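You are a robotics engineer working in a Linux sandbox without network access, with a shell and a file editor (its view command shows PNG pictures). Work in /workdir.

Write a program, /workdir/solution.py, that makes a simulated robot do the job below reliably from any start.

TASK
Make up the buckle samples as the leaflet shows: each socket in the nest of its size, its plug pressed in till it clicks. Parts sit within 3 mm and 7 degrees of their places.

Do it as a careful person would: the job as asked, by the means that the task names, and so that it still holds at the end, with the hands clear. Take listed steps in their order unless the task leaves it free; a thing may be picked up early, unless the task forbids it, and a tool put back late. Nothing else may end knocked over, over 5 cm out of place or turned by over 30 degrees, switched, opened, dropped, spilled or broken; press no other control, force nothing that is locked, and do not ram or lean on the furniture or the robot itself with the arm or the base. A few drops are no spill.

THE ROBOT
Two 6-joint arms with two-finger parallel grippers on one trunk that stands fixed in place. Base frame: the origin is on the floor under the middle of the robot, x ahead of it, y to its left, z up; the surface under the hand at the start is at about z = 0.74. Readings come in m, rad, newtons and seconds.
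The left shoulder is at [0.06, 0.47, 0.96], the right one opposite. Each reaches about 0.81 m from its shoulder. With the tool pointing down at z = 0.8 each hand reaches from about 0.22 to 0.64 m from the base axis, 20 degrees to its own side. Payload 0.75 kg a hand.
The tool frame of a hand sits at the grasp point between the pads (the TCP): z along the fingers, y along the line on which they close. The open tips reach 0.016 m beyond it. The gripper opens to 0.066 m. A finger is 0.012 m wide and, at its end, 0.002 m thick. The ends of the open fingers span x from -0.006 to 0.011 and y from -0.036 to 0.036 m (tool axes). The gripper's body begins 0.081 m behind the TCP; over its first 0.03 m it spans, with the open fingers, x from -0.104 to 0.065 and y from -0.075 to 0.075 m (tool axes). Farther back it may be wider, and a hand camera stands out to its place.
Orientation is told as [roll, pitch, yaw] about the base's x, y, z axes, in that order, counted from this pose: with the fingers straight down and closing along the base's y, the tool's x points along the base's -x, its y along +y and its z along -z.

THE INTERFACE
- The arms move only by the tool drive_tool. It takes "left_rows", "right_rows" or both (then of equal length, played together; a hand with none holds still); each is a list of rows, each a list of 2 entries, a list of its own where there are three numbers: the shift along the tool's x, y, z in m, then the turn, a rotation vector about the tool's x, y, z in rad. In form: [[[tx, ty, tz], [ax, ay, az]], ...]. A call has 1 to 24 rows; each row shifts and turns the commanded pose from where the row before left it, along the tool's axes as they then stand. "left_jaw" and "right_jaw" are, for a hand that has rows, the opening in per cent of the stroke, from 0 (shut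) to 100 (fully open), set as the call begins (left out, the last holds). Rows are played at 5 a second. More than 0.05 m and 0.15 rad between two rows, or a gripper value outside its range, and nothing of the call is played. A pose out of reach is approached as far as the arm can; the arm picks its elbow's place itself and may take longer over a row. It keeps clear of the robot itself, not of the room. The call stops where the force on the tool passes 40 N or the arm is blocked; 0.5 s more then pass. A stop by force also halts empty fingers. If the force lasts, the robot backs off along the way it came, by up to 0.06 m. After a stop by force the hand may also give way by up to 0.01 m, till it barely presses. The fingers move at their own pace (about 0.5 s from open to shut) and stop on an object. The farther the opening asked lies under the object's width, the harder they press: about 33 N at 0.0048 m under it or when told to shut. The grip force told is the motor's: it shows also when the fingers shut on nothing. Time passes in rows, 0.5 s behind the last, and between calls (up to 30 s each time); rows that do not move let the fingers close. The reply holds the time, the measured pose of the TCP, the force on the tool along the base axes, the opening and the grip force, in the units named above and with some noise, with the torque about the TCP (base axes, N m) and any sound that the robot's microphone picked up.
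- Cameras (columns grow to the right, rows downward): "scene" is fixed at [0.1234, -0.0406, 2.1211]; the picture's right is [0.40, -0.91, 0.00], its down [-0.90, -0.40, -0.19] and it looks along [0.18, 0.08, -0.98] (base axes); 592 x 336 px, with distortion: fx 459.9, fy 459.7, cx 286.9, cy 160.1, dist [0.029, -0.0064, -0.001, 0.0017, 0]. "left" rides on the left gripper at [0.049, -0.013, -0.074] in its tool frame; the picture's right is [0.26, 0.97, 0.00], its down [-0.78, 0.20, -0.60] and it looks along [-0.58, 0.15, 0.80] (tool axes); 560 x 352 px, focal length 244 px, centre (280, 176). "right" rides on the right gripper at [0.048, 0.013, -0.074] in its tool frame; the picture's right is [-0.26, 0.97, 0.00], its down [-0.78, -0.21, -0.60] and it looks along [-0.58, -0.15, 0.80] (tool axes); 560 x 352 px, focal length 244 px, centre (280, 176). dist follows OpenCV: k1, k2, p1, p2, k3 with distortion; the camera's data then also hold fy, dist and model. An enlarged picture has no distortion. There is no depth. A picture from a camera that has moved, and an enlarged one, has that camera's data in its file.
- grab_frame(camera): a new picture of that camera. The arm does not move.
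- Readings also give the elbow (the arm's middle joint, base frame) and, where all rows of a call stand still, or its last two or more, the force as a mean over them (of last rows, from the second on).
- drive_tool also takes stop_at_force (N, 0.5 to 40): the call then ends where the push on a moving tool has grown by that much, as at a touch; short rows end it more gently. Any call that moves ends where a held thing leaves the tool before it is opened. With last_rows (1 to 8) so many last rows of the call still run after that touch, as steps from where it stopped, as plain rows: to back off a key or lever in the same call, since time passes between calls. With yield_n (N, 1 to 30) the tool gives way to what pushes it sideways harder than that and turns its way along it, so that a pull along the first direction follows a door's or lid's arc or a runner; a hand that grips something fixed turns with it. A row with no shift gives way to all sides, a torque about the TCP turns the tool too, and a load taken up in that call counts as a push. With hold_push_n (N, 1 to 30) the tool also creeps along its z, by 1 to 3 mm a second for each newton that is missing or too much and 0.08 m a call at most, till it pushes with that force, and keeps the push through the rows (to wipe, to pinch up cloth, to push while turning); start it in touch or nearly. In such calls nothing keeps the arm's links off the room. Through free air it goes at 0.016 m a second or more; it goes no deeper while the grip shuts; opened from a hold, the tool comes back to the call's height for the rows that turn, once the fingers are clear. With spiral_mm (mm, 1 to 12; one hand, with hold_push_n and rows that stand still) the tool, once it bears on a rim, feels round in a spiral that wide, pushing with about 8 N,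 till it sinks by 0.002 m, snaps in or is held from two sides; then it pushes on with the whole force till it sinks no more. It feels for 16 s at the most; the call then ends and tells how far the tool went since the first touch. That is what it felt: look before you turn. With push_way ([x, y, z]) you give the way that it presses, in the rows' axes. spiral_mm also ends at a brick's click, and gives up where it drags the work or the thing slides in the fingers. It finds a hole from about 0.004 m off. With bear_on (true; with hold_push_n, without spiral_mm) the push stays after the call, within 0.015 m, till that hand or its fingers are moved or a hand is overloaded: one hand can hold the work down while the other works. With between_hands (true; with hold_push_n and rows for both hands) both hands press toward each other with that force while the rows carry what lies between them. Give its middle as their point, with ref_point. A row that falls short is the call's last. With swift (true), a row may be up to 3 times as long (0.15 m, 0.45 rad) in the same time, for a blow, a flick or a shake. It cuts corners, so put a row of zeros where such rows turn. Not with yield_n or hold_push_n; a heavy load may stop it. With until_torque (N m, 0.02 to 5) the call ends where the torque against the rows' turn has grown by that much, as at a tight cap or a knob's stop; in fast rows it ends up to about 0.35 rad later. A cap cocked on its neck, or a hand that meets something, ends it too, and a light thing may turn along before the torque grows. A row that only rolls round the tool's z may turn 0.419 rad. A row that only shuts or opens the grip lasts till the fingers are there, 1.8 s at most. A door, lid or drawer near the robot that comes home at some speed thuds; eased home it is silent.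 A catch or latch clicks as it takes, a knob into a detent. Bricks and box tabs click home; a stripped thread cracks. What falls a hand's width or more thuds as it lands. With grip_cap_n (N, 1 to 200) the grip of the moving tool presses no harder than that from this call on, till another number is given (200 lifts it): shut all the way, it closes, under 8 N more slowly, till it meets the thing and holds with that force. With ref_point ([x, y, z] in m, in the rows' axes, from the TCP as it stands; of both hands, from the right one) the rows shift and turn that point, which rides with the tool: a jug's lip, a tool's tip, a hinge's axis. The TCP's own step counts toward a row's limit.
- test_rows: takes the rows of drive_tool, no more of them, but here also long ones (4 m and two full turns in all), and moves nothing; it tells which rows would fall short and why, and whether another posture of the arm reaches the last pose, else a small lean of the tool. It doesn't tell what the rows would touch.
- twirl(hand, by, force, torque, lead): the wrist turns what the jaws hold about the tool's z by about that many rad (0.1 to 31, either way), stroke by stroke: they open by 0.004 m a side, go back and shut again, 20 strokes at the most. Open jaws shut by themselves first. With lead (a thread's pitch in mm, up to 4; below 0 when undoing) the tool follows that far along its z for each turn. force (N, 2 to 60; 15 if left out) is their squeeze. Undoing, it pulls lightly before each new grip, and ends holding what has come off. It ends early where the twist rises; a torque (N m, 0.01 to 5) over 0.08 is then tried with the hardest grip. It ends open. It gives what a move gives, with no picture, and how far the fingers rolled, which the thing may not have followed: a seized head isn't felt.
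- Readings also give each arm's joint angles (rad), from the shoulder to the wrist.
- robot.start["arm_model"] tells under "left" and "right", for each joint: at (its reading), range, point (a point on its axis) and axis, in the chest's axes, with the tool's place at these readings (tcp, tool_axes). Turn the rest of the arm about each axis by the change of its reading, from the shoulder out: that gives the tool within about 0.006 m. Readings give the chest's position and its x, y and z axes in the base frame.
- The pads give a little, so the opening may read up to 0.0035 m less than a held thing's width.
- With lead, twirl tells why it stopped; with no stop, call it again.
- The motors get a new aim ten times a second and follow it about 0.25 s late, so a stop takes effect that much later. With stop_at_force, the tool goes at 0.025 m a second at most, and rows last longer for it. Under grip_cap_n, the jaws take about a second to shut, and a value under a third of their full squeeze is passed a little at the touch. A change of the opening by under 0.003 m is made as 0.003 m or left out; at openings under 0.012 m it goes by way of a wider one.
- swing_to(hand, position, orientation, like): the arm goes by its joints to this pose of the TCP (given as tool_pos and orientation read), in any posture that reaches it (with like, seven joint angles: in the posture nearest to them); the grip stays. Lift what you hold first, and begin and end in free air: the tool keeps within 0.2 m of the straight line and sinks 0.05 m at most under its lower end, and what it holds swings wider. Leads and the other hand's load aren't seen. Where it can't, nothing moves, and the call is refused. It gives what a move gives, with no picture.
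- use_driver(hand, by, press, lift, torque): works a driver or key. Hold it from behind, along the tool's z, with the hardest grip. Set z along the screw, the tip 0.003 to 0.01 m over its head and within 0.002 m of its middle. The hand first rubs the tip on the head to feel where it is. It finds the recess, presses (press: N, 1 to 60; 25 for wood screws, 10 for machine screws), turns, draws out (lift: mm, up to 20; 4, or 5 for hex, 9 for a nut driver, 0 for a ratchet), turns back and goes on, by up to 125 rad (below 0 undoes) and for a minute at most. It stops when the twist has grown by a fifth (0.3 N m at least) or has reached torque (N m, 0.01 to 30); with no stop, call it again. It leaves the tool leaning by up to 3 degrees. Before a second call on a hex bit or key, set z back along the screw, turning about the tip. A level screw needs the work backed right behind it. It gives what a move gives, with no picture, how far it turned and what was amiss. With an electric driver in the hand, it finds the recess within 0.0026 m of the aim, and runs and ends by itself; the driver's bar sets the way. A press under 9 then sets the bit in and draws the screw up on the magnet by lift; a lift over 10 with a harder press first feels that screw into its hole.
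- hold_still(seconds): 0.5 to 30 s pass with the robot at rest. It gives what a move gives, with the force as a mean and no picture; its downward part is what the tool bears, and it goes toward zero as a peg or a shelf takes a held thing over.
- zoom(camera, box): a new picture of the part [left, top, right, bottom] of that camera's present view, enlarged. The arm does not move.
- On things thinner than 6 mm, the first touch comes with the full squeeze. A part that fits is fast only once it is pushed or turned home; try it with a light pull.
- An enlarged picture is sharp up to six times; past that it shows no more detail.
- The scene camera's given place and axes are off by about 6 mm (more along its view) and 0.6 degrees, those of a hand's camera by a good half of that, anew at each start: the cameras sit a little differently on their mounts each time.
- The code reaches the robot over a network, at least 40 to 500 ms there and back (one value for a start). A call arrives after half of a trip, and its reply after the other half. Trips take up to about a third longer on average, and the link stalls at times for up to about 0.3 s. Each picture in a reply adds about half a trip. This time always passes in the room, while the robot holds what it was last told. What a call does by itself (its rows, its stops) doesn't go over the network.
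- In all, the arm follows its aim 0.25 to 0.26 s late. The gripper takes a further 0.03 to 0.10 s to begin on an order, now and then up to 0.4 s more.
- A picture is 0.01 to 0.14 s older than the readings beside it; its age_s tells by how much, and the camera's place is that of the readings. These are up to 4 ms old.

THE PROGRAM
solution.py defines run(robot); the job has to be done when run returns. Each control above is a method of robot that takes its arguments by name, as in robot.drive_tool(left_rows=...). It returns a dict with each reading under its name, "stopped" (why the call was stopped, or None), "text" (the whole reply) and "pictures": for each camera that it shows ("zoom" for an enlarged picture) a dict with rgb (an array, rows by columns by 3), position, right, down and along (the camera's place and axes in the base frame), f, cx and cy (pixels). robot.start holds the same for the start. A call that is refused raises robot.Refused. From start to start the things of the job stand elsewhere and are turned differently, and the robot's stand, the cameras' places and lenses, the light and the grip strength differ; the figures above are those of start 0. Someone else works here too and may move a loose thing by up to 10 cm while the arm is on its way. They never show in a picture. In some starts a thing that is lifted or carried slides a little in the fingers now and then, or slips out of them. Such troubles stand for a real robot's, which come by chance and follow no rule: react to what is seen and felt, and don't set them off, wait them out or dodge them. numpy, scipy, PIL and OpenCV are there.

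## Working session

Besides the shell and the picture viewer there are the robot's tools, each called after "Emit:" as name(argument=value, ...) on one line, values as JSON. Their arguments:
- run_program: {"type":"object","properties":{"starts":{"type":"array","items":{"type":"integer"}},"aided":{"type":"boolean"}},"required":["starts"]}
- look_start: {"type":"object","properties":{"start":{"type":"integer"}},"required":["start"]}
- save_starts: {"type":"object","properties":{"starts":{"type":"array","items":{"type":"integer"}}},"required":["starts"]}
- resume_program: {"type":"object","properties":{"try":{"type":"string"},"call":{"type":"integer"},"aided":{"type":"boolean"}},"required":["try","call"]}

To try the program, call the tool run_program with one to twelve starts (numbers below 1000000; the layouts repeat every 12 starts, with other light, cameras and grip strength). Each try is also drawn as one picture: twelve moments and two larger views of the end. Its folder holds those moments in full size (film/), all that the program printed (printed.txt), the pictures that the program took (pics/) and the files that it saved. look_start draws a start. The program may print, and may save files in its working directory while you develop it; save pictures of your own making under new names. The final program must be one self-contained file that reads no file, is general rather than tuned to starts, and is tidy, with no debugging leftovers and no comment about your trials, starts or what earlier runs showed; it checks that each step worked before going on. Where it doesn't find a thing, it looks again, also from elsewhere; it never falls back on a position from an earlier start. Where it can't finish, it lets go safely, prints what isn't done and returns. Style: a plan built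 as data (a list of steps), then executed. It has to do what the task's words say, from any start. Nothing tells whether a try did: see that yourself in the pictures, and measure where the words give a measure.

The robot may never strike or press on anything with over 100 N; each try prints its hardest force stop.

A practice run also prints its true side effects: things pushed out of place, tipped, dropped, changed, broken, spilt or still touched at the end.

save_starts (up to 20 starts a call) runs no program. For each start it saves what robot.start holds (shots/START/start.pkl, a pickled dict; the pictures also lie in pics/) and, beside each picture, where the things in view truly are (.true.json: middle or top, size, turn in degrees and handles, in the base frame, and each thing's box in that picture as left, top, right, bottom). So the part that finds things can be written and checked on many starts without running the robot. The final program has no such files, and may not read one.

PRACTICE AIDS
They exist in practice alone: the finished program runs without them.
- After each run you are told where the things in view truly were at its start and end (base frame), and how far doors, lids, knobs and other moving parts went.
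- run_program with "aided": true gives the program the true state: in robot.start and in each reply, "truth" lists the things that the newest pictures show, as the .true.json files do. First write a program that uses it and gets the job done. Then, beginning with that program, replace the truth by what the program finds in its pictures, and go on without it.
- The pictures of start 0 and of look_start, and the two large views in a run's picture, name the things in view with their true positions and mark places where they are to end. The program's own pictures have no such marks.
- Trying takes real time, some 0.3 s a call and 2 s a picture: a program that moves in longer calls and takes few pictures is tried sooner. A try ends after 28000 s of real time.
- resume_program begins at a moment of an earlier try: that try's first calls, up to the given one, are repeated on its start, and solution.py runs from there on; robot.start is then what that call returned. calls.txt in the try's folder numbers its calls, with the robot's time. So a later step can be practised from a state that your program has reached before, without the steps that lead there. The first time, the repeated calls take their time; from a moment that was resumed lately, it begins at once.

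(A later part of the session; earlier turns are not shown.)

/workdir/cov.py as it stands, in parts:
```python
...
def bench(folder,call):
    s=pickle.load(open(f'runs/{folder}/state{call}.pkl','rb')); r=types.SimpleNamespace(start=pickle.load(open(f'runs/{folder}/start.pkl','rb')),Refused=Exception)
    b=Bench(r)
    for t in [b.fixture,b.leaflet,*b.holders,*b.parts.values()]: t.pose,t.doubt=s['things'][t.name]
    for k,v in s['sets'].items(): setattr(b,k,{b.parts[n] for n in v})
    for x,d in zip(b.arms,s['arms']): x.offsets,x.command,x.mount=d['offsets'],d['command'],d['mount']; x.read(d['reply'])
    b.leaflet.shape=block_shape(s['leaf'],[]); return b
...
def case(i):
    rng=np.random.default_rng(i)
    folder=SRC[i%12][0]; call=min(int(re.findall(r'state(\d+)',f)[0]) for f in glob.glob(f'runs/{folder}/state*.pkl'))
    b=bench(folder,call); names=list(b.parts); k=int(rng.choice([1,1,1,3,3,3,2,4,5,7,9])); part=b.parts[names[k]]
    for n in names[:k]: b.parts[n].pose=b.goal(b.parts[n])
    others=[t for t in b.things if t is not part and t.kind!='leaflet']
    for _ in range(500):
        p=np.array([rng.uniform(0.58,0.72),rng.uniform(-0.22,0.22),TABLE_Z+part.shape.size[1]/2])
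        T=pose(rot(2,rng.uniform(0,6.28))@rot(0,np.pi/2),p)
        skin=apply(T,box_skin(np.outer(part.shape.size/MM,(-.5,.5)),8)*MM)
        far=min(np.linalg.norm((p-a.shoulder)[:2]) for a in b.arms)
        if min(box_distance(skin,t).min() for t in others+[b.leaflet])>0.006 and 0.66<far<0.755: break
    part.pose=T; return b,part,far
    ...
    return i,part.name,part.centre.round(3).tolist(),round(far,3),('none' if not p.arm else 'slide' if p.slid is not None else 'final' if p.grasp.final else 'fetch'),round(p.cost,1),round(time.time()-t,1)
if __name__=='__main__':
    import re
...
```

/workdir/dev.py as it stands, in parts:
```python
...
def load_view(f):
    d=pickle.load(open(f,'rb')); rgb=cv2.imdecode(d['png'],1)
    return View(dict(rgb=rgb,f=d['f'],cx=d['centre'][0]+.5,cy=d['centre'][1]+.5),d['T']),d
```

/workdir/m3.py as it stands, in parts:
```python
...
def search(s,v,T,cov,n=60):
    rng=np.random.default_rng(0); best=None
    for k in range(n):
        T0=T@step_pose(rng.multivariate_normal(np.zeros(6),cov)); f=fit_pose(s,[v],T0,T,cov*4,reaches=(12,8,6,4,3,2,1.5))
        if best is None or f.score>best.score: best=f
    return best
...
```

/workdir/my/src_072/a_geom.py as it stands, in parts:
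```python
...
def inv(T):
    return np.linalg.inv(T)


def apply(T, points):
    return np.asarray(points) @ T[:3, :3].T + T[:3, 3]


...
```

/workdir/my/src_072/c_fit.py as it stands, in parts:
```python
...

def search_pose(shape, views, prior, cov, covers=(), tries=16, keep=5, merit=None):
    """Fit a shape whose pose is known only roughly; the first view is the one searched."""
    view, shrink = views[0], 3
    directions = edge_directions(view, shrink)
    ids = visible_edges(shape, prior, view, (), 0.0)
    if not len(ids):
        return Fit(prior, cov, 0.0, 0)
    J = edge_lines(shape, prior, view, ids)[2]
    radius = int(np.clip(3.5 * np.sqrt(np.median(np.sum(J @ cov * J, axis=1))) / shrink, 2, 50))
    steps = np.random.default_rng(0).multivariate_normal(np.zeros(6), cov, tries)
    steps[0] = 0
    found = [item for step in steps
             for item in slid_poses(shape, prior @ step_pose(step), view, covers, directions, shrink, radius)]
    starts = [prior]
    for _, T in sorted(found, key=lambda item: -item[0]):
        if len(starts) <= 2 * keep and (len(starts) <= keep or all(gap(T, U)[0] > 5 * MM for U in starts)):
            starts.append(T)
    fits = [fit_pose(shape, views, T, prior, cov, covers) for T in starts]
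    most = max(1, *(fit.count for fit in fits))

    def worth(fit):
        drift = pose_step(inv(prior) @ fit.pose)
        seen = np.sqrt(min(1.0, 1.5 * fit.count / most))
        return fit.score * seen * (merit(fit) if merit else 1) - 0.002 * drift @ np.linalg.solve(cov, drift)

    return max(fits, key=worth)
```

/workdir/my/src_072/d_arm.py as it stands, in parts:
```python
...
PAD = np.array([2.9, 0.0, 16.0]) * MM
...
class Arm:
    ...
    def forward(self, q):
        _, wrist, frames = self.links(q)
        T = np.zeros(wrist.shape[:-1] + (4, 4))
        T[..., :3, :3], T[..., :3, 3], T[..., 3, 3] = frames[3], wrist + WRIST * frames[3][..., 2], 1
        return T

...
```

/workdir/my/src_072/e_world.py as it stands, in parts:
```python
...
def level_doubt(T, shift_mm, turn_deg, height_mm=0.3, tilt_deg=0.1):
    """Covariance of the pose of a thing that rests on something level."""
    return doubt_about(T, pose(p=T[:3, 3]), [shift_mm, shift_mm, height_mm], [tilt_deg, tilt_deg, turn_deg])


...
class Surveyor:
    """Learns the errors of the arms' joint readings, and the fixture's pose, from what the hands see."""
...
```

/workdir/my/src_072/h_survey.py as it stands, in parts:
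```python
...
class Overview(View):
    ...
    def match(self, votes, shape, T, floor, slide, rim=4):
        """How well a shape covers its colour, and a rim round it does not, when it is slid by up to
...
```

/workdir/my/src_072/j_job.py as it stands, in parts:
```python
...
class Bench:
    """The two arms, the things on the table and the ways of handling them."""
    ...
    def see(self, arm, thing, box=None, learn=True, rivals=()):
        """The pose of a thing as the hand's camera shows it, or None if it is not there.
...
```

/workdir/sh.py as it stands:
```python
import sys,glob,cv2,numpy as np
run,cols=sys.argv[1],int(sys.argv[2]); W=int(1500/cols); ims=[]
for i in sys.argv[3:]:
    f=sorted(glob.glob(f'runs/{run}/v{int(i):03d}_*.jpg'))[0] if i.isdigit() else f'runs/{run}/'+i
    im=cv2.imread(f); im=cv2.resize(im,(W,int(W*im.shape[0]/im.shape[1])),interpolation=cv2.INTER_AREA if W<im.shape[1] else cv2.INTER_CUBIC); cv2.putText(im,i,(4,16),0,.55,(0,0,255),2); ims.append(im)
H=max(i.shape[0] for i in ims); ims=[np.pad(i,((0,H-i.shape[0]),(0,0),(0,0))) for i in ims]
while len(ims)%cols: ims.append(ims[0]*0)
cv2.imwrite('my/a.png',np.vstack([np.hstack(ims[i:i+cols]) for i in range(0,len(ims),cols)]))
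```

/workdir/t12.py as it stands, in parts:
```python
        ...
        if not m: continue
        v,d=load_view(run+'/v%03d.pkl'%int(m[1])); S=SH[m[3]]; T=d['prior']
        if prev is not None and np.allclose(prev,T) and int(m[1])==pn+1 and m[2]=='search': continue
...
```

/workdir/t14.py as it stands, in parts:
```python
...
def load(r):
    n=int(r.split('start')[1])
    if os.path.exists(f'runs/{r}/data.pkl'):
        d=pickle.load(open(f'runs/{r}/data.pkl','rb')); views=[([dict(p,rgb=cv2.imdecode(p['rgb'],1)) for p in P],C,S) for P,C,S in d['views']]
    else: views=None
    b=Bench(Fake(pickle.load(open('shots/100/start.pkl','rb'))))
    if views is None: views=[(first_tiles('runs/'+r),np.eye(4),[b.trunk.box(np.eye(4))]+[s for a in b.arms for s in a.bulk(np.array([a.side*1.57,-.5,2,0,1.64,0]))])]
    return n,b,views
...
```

```bash
cd /workdir; python3 sh.py 072_start7205 3 13 14 15; cp my/a.png my/b1.png; for d in 058_start209 069_start221; do grep "see search fixture" runs/$d/log.txt | head -6 | tail -3| cut -c1-100; done; python3 sh.py 058_start209 3 $(grep "see search fixture" runs/058_start209/log.txt | head -6 | tail -3 | grep -o " v[0-9]*" | tr -d ' v'); python3 -c "
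import cv2,numpy as np
cv2.imwrite('my/a.png',np.vstack([cv2.imread('my/b1.png'),cv2.imread('my/a.png')]))"; python3 - <<'E'
import glob,re,numpy as np
S=[];C=[]
for f in sorted(glob.glob('/workdir/runs/058_s*/log.txt')+glob.glob('/workdir/runs/069_s*/log.txt')+glob.glob('/workdir/runs/072_s*/log.txt')):
    cal=True
    for l in open(f):
        if ' offsets ' in l: cal=False
        m=re.search(r'see_mouth search \w+ socket ([\d.]+) (\d+)',l)
        if m: S.append((float(m[1]),int(m[2]),f[14:28],l.split()[1]))
        m=re.search(r'see search fixture ([\d.]+) (\d+)',l)
        if m and cal: C.append((float(m[1]),int(m[2]),f[14:28],l.split()[1]))
print(len(S),np.percentile([s[0] for s in S],[1,3,5,10,50]),[s for s in sorted(S) if (s[0]<0.62 or s[1]<=50) and '7205' not in s[2]])
print(len(C),np.percentile([s[0] for s in C],[1,3,5,10,25,50]),sorted(C)[:14])
E
```

```text
c30    v13 see search fixture 0.58 1164 [21.3 -0.2 -28.4 | 1.7 -3.8 2.1]
c33    v14 see search fixture 0.46 1521 [-17.9 -15.1 12.3 | 1.2 1.0 2.7]
c35    v15 see search fixture 0.54 619 [-8.2 -1.7 0.9 | -0.4 0.5 0.5]
c26    v13 see search fixture 0.56 1172 [12.4 -1.6 -26.8 | 1.3 -2.2 2.2]
c28    v14 see search fixture 0.39 1533 [-19.2 -5.7 18.8 | 1.7 1.7 1.5]
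c30    v15 see search fixture 0.42 739 [-24.4 -11.8 26.5 | 3.5 1.0 3.8]
369 [0.    0.    0.254 0.65  0.81 ] [(0.0, 0, '058_start200/l', 'v173'), (0.0, 0, '058_start203/l', 'v153'), (0.0, 0, '058_start204/l', 'v146'), (0.0, 0, '058_start206/l', 'v120'), (0.0, 0, '058_start208/l', 'v117'), (0.0, 0, '058_start209/l', 'v81'), (0.0, 0, '058_start210/l', 'v154'), (0.0, 0, '058_start210/l', 'v45'), (0.0, 0, '058_start210/l', 'v49'), (0.0, 0, '069_start218/l', 'v136'), (0.0, 0, '069_start221/l', 'v87'), (0.0, 0, '069_start222/l', 'v127'), (0.0, 0, '072_start36000', 'v118'), (0.41, 260, '069_start221/l', 'v162'), (0.51, 245, '069_start221/l', 'v166'), (0.55, 7, '058_start210/l', 'v150'), (0.55, 63, '072_start84006', 'v46'), (0.57, 131, '069_start219/l', 'v58'), (0.58, 260, '058_start209/l', 'v156'), (0.59, 255, '069_start215/l', 'v183'), (0.61, 160, '069_start219/l', 'v54'), (0.61, 172, '069_start221/l', 'v91'), (0.68, 33, '058_start206/l', 'v124'), (0.73, 30, '058_start211/l', 'v174'), (0.78, 48, '072_start36000', 'v122'), (0.8, 34, '069_start220/l', 'v112'), (0.82, 38, '069_start216/l', 'v111'), (0.83, 38, '069_start212/l', 'v149'), (0.84, 25, '069_start212/l', 'v145'), (0.86, 29, '072_start48003', 'v120'), (0.86, 41, '058_start211/l', 'v178'), (0.88, 40, '058_start210/l', 'v119'), (0.89, 22, '058_start203/l', 'v149'), (0.89, 49, '058_start200/l', 'v134'), (0.89, 49, '058_start200/l', 'v138'), (0.93, 38, '058_start200/l', 'v177'), (0.99, 17, '072_start10808', 'v138'), (0.99, 21, '072_start10808', 'v134')]
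217 [0.4616 0.5496 0.588  0.63   0.72   0.8   ] [(0.39, 1533, '069_start221/l', 'v14'), (0.42, 739, '069_start221/l', 'v15'), (0.46, 1521, '058_start209/l', 'v14'), (0.47, 1533, '072_start7205/', 'v14'), (0.48, 520, '058_start208/l', 'v15'), (0.5, 554, '072_start84006', 'v15'), (0.54, 619, '058_start209/l', 'v15'), (0.56, 474, '069_start217/l', 'v15'), (0.56, 1172, '069_start221/l', 'v13'), (0.58, 569, '072_start13210', 'v13'), (0.58, 1164, '058_start209/l', 'v13'), (0.59, 512, '072_start24001', 'v15'), (0.59, 552, '069_start218/l', 'v15'), (0.6, 534, '072_start12000', 'v15')]
```

View /workdir/my/a.png

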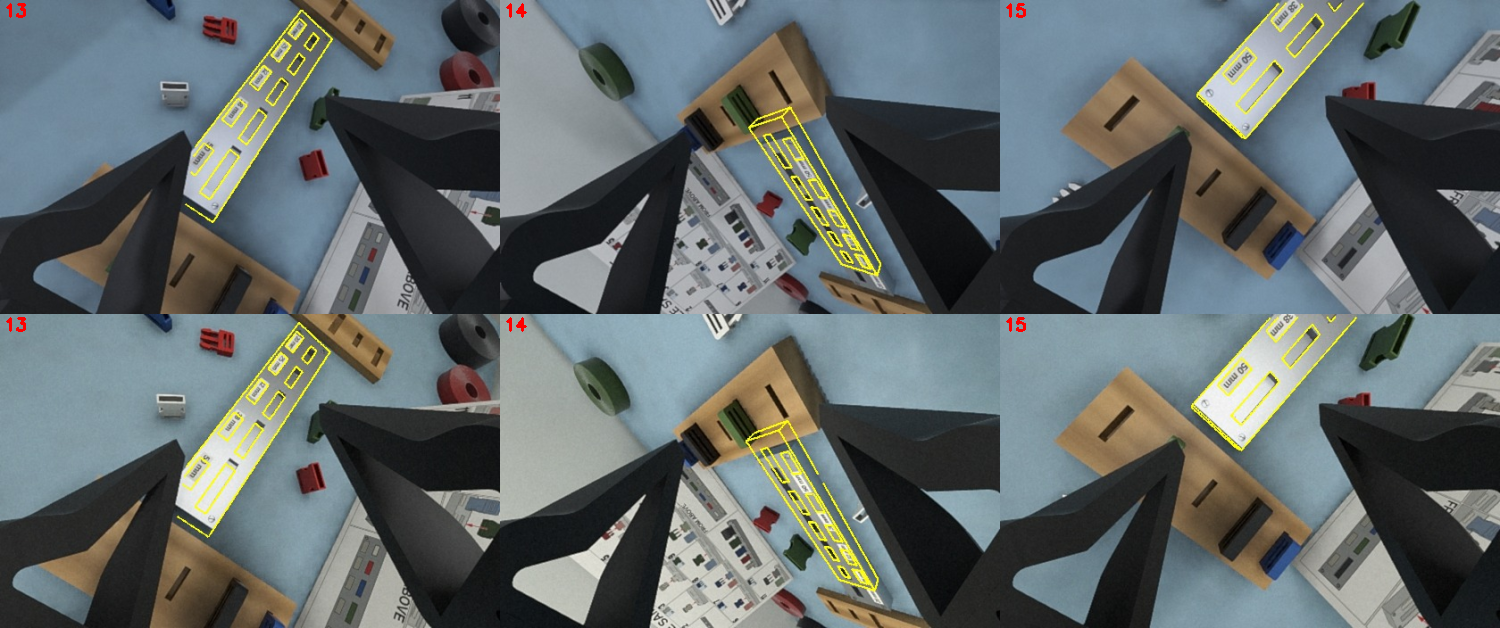

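```bash
cd /workdir; cat > cal.py <<'E'
from cov import *
import builtins
RUNS=sorted(glob.glob('runs/058_s*')+glob.glob('runs/069_s*')+glob.glob('runs/072_s*'))
def views(d):
    tr=[l.split() for l in open(d+'/trace.txt')]; out=[]; cal=True
    for l in open(d+'/log.txt'):
        if ' offsets ' in l: cal=False
        m=re.match(r'c(\d+) +v(\d+) see search fixture ([\d.]+) (\d+)',l)
        if m:
            t=[x for x in tr if int(x[0][1:])<int(m[1])][-1]
            out.append(dict(cal=cal,arm=int(t[1]=='r'),q=np.array(t[4:10],float),f=d+'/v%03d.pkl'%int(m[2]),score=float(m[3]),count=int(m[4])))
    return out
def replay(d):
    V=views(d); call=min(int(re.findall(r'state(\d+)',f)[0]) for f in glob.glob(d+'/state*.pkl')); b=bench(d[5:],call)
    first=pickle.load(open(V[0]['f'],'rb')); b.fixture.pose=b.arms[0].forward(V[0]['q'])@first['prior']; b.fixture.doubt=level_doubt(b.fixture.pose,11,0.75)
    b.surveyor=Surveyor(b.arms,b.fixture); sc=[[],[]]; t0=time.time()
    for v in V:
        if not v['cal']: break
        arm=b.arms[v['arm']]; arm.joints=v['q']; view,dd=load_view(v['f']); arm.look=lambda box,view=view:view; b.covers=lambda *a,dd=dd:dd['covers']
        g=Bench.see.__globals__; sp=g['search_pose']; last=[]
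        def spy(*a,**k): r=sp(*a,**k); last.append(r.score); return r
        g['search_pose']=spy; off=arm.offsets
        try: (b.sight_fixture(arm) if hasattr(b,'sight_fixture') else b.see(arm,b.fixture,[0,0,560,352]))
        finally: g['search_pose']=sp
        sc[v['arm']].append('%.2f%s'%(max(last),'' if (arm.offsets!=off).any() else 'x'))
    err=[[],[]]
    for v in V:
        if not v['cal'] and v['score']>0.7 and v['count']>200:
            arm=b.arms[v['arm']]; fit=pickle.load(open(v['f'],'rb'))['fit']
            err[v['arm']].append(np.linalg.norm(apply(inv(b.fixture.pose)@arm.forward(v['q']+arm.offsets),PAD)-apply(inv(fit),PAD))*1e3)
    return [(np.mean(e) if e else 0,d[5:],k,s,round(time.time()-t0)) for k,(e,s) in enumerate(zip(err,sc))]
if __name__=='__main__':
    for a in sys.argv[1:]: exec(a,Bench.see.__globals__)
    R=sum(mp.Pool(2).map(replay,RUNS,1),[]); e=[r[0] for r in R]
    print('err mm',np.percentile(e,[50,75,90,100]).round(1),'secs',np.mean([r[4] for r in R]),'rejected',sum('x' in s for r in R for s in r[3]))
    for r in sorted(R)[::-1][:6]: print('%.1f'%r[0],*r[1:4])
E
python3 cal.py; python3 cal.py "OFFSET_SPREAD=np.array([.022,.012,.015,.055,.03,.05])"
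```

```text
err mm [ 1.4  1.5  1.9 14.8] secs 2.0277777777777777 rejected 1
14.8 058_start209 1 ['0.60', '0.49', '0.53']
9.7 069_start221 1 ['0.67', '0.47', '0.36x', '0.78']
5.7 072_start7205 1 ['0.66', '0.50', '0.68']
3.0 069_start222 0 ['0.80', '0.85', '0.87']
2.2 058_start201 1 ['0.78', '0.93', '0.72']
2.1 058_start207 0 ['0.68', '0.88', '0.91']
err mm [1.4 1.5 1.8 5.1] secs 2.0277777777777777 rejected 0
5.1 072_start7205 1 ['0.66', '0.56', '0.68']
2.8 069_start222 0 ['0.80', '0.85', '0.87']
2.3 069_start221 1 ['0.75', '0.80', '0.88', '0.81']
2.2 058_start201 1 ['0.78', '0.93', '0.72']
2.1 058_start207 0 ['0.68', '0.88', '0.91']
2.0 069_start219 0 ['0.68', '0.88', '0.90']
```

```bash
cd /workdir && ls && wc -l src/*.py && diff -r src my/src_072 && echo same
```

```text
__pycache__
build.sh
c1.py
cal.py
cov.py
cov2.py
cov3.py
cov4.py
cs.py
dev.py
e1.py
e10.py
e11.py
e12.py
e13.py
e14.py
e15.py
e16.py
e17.py
e18.py
e19.py
e2.py
e20.py
e21.py
e22.py
e23.py
e24.py
e3.py
e4.py
e5.py
e6.py
e7.py
e8.py
e9.py
eb.py
ed.py
g.py
kin.py
ld.py
lg.sh
m1.py
m2.py
m3.py
m4.py
m5.py
m6.py
m7.py
m8.py
m9.py
mk.sh
my
ortho.py
p1.py
p2.py
p3.py
p4.py
pics
pk.py
plot.py
pm.py
pm2.py
runs
sh.py
sheet.py
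shots
sim.py
sim2.py
sim3.py
solution.py
src
st1.py
st2.py
st3.py
st4.py
st5.py
start0
t1.py
t10.py
t11.py
t12.py
t13.py
t14.py
t15.py
t2.py
t3.py
t4.py
t5.py
t6.py
t7.py
t8.py
t9.py
tail.py
x.py
x2.py
    93 src/a_geom.py
   184 src/b_shapes.py
   194 src/c_fit.py
   192 src/d_arm.py
   108 src/e_world.py
   326 src/f_plan.py
    95 src/g_travel.py
   252 src/h_survey.py
   101 src/i_feed.py
   580 src/j_job.py
  2125 total
same
```

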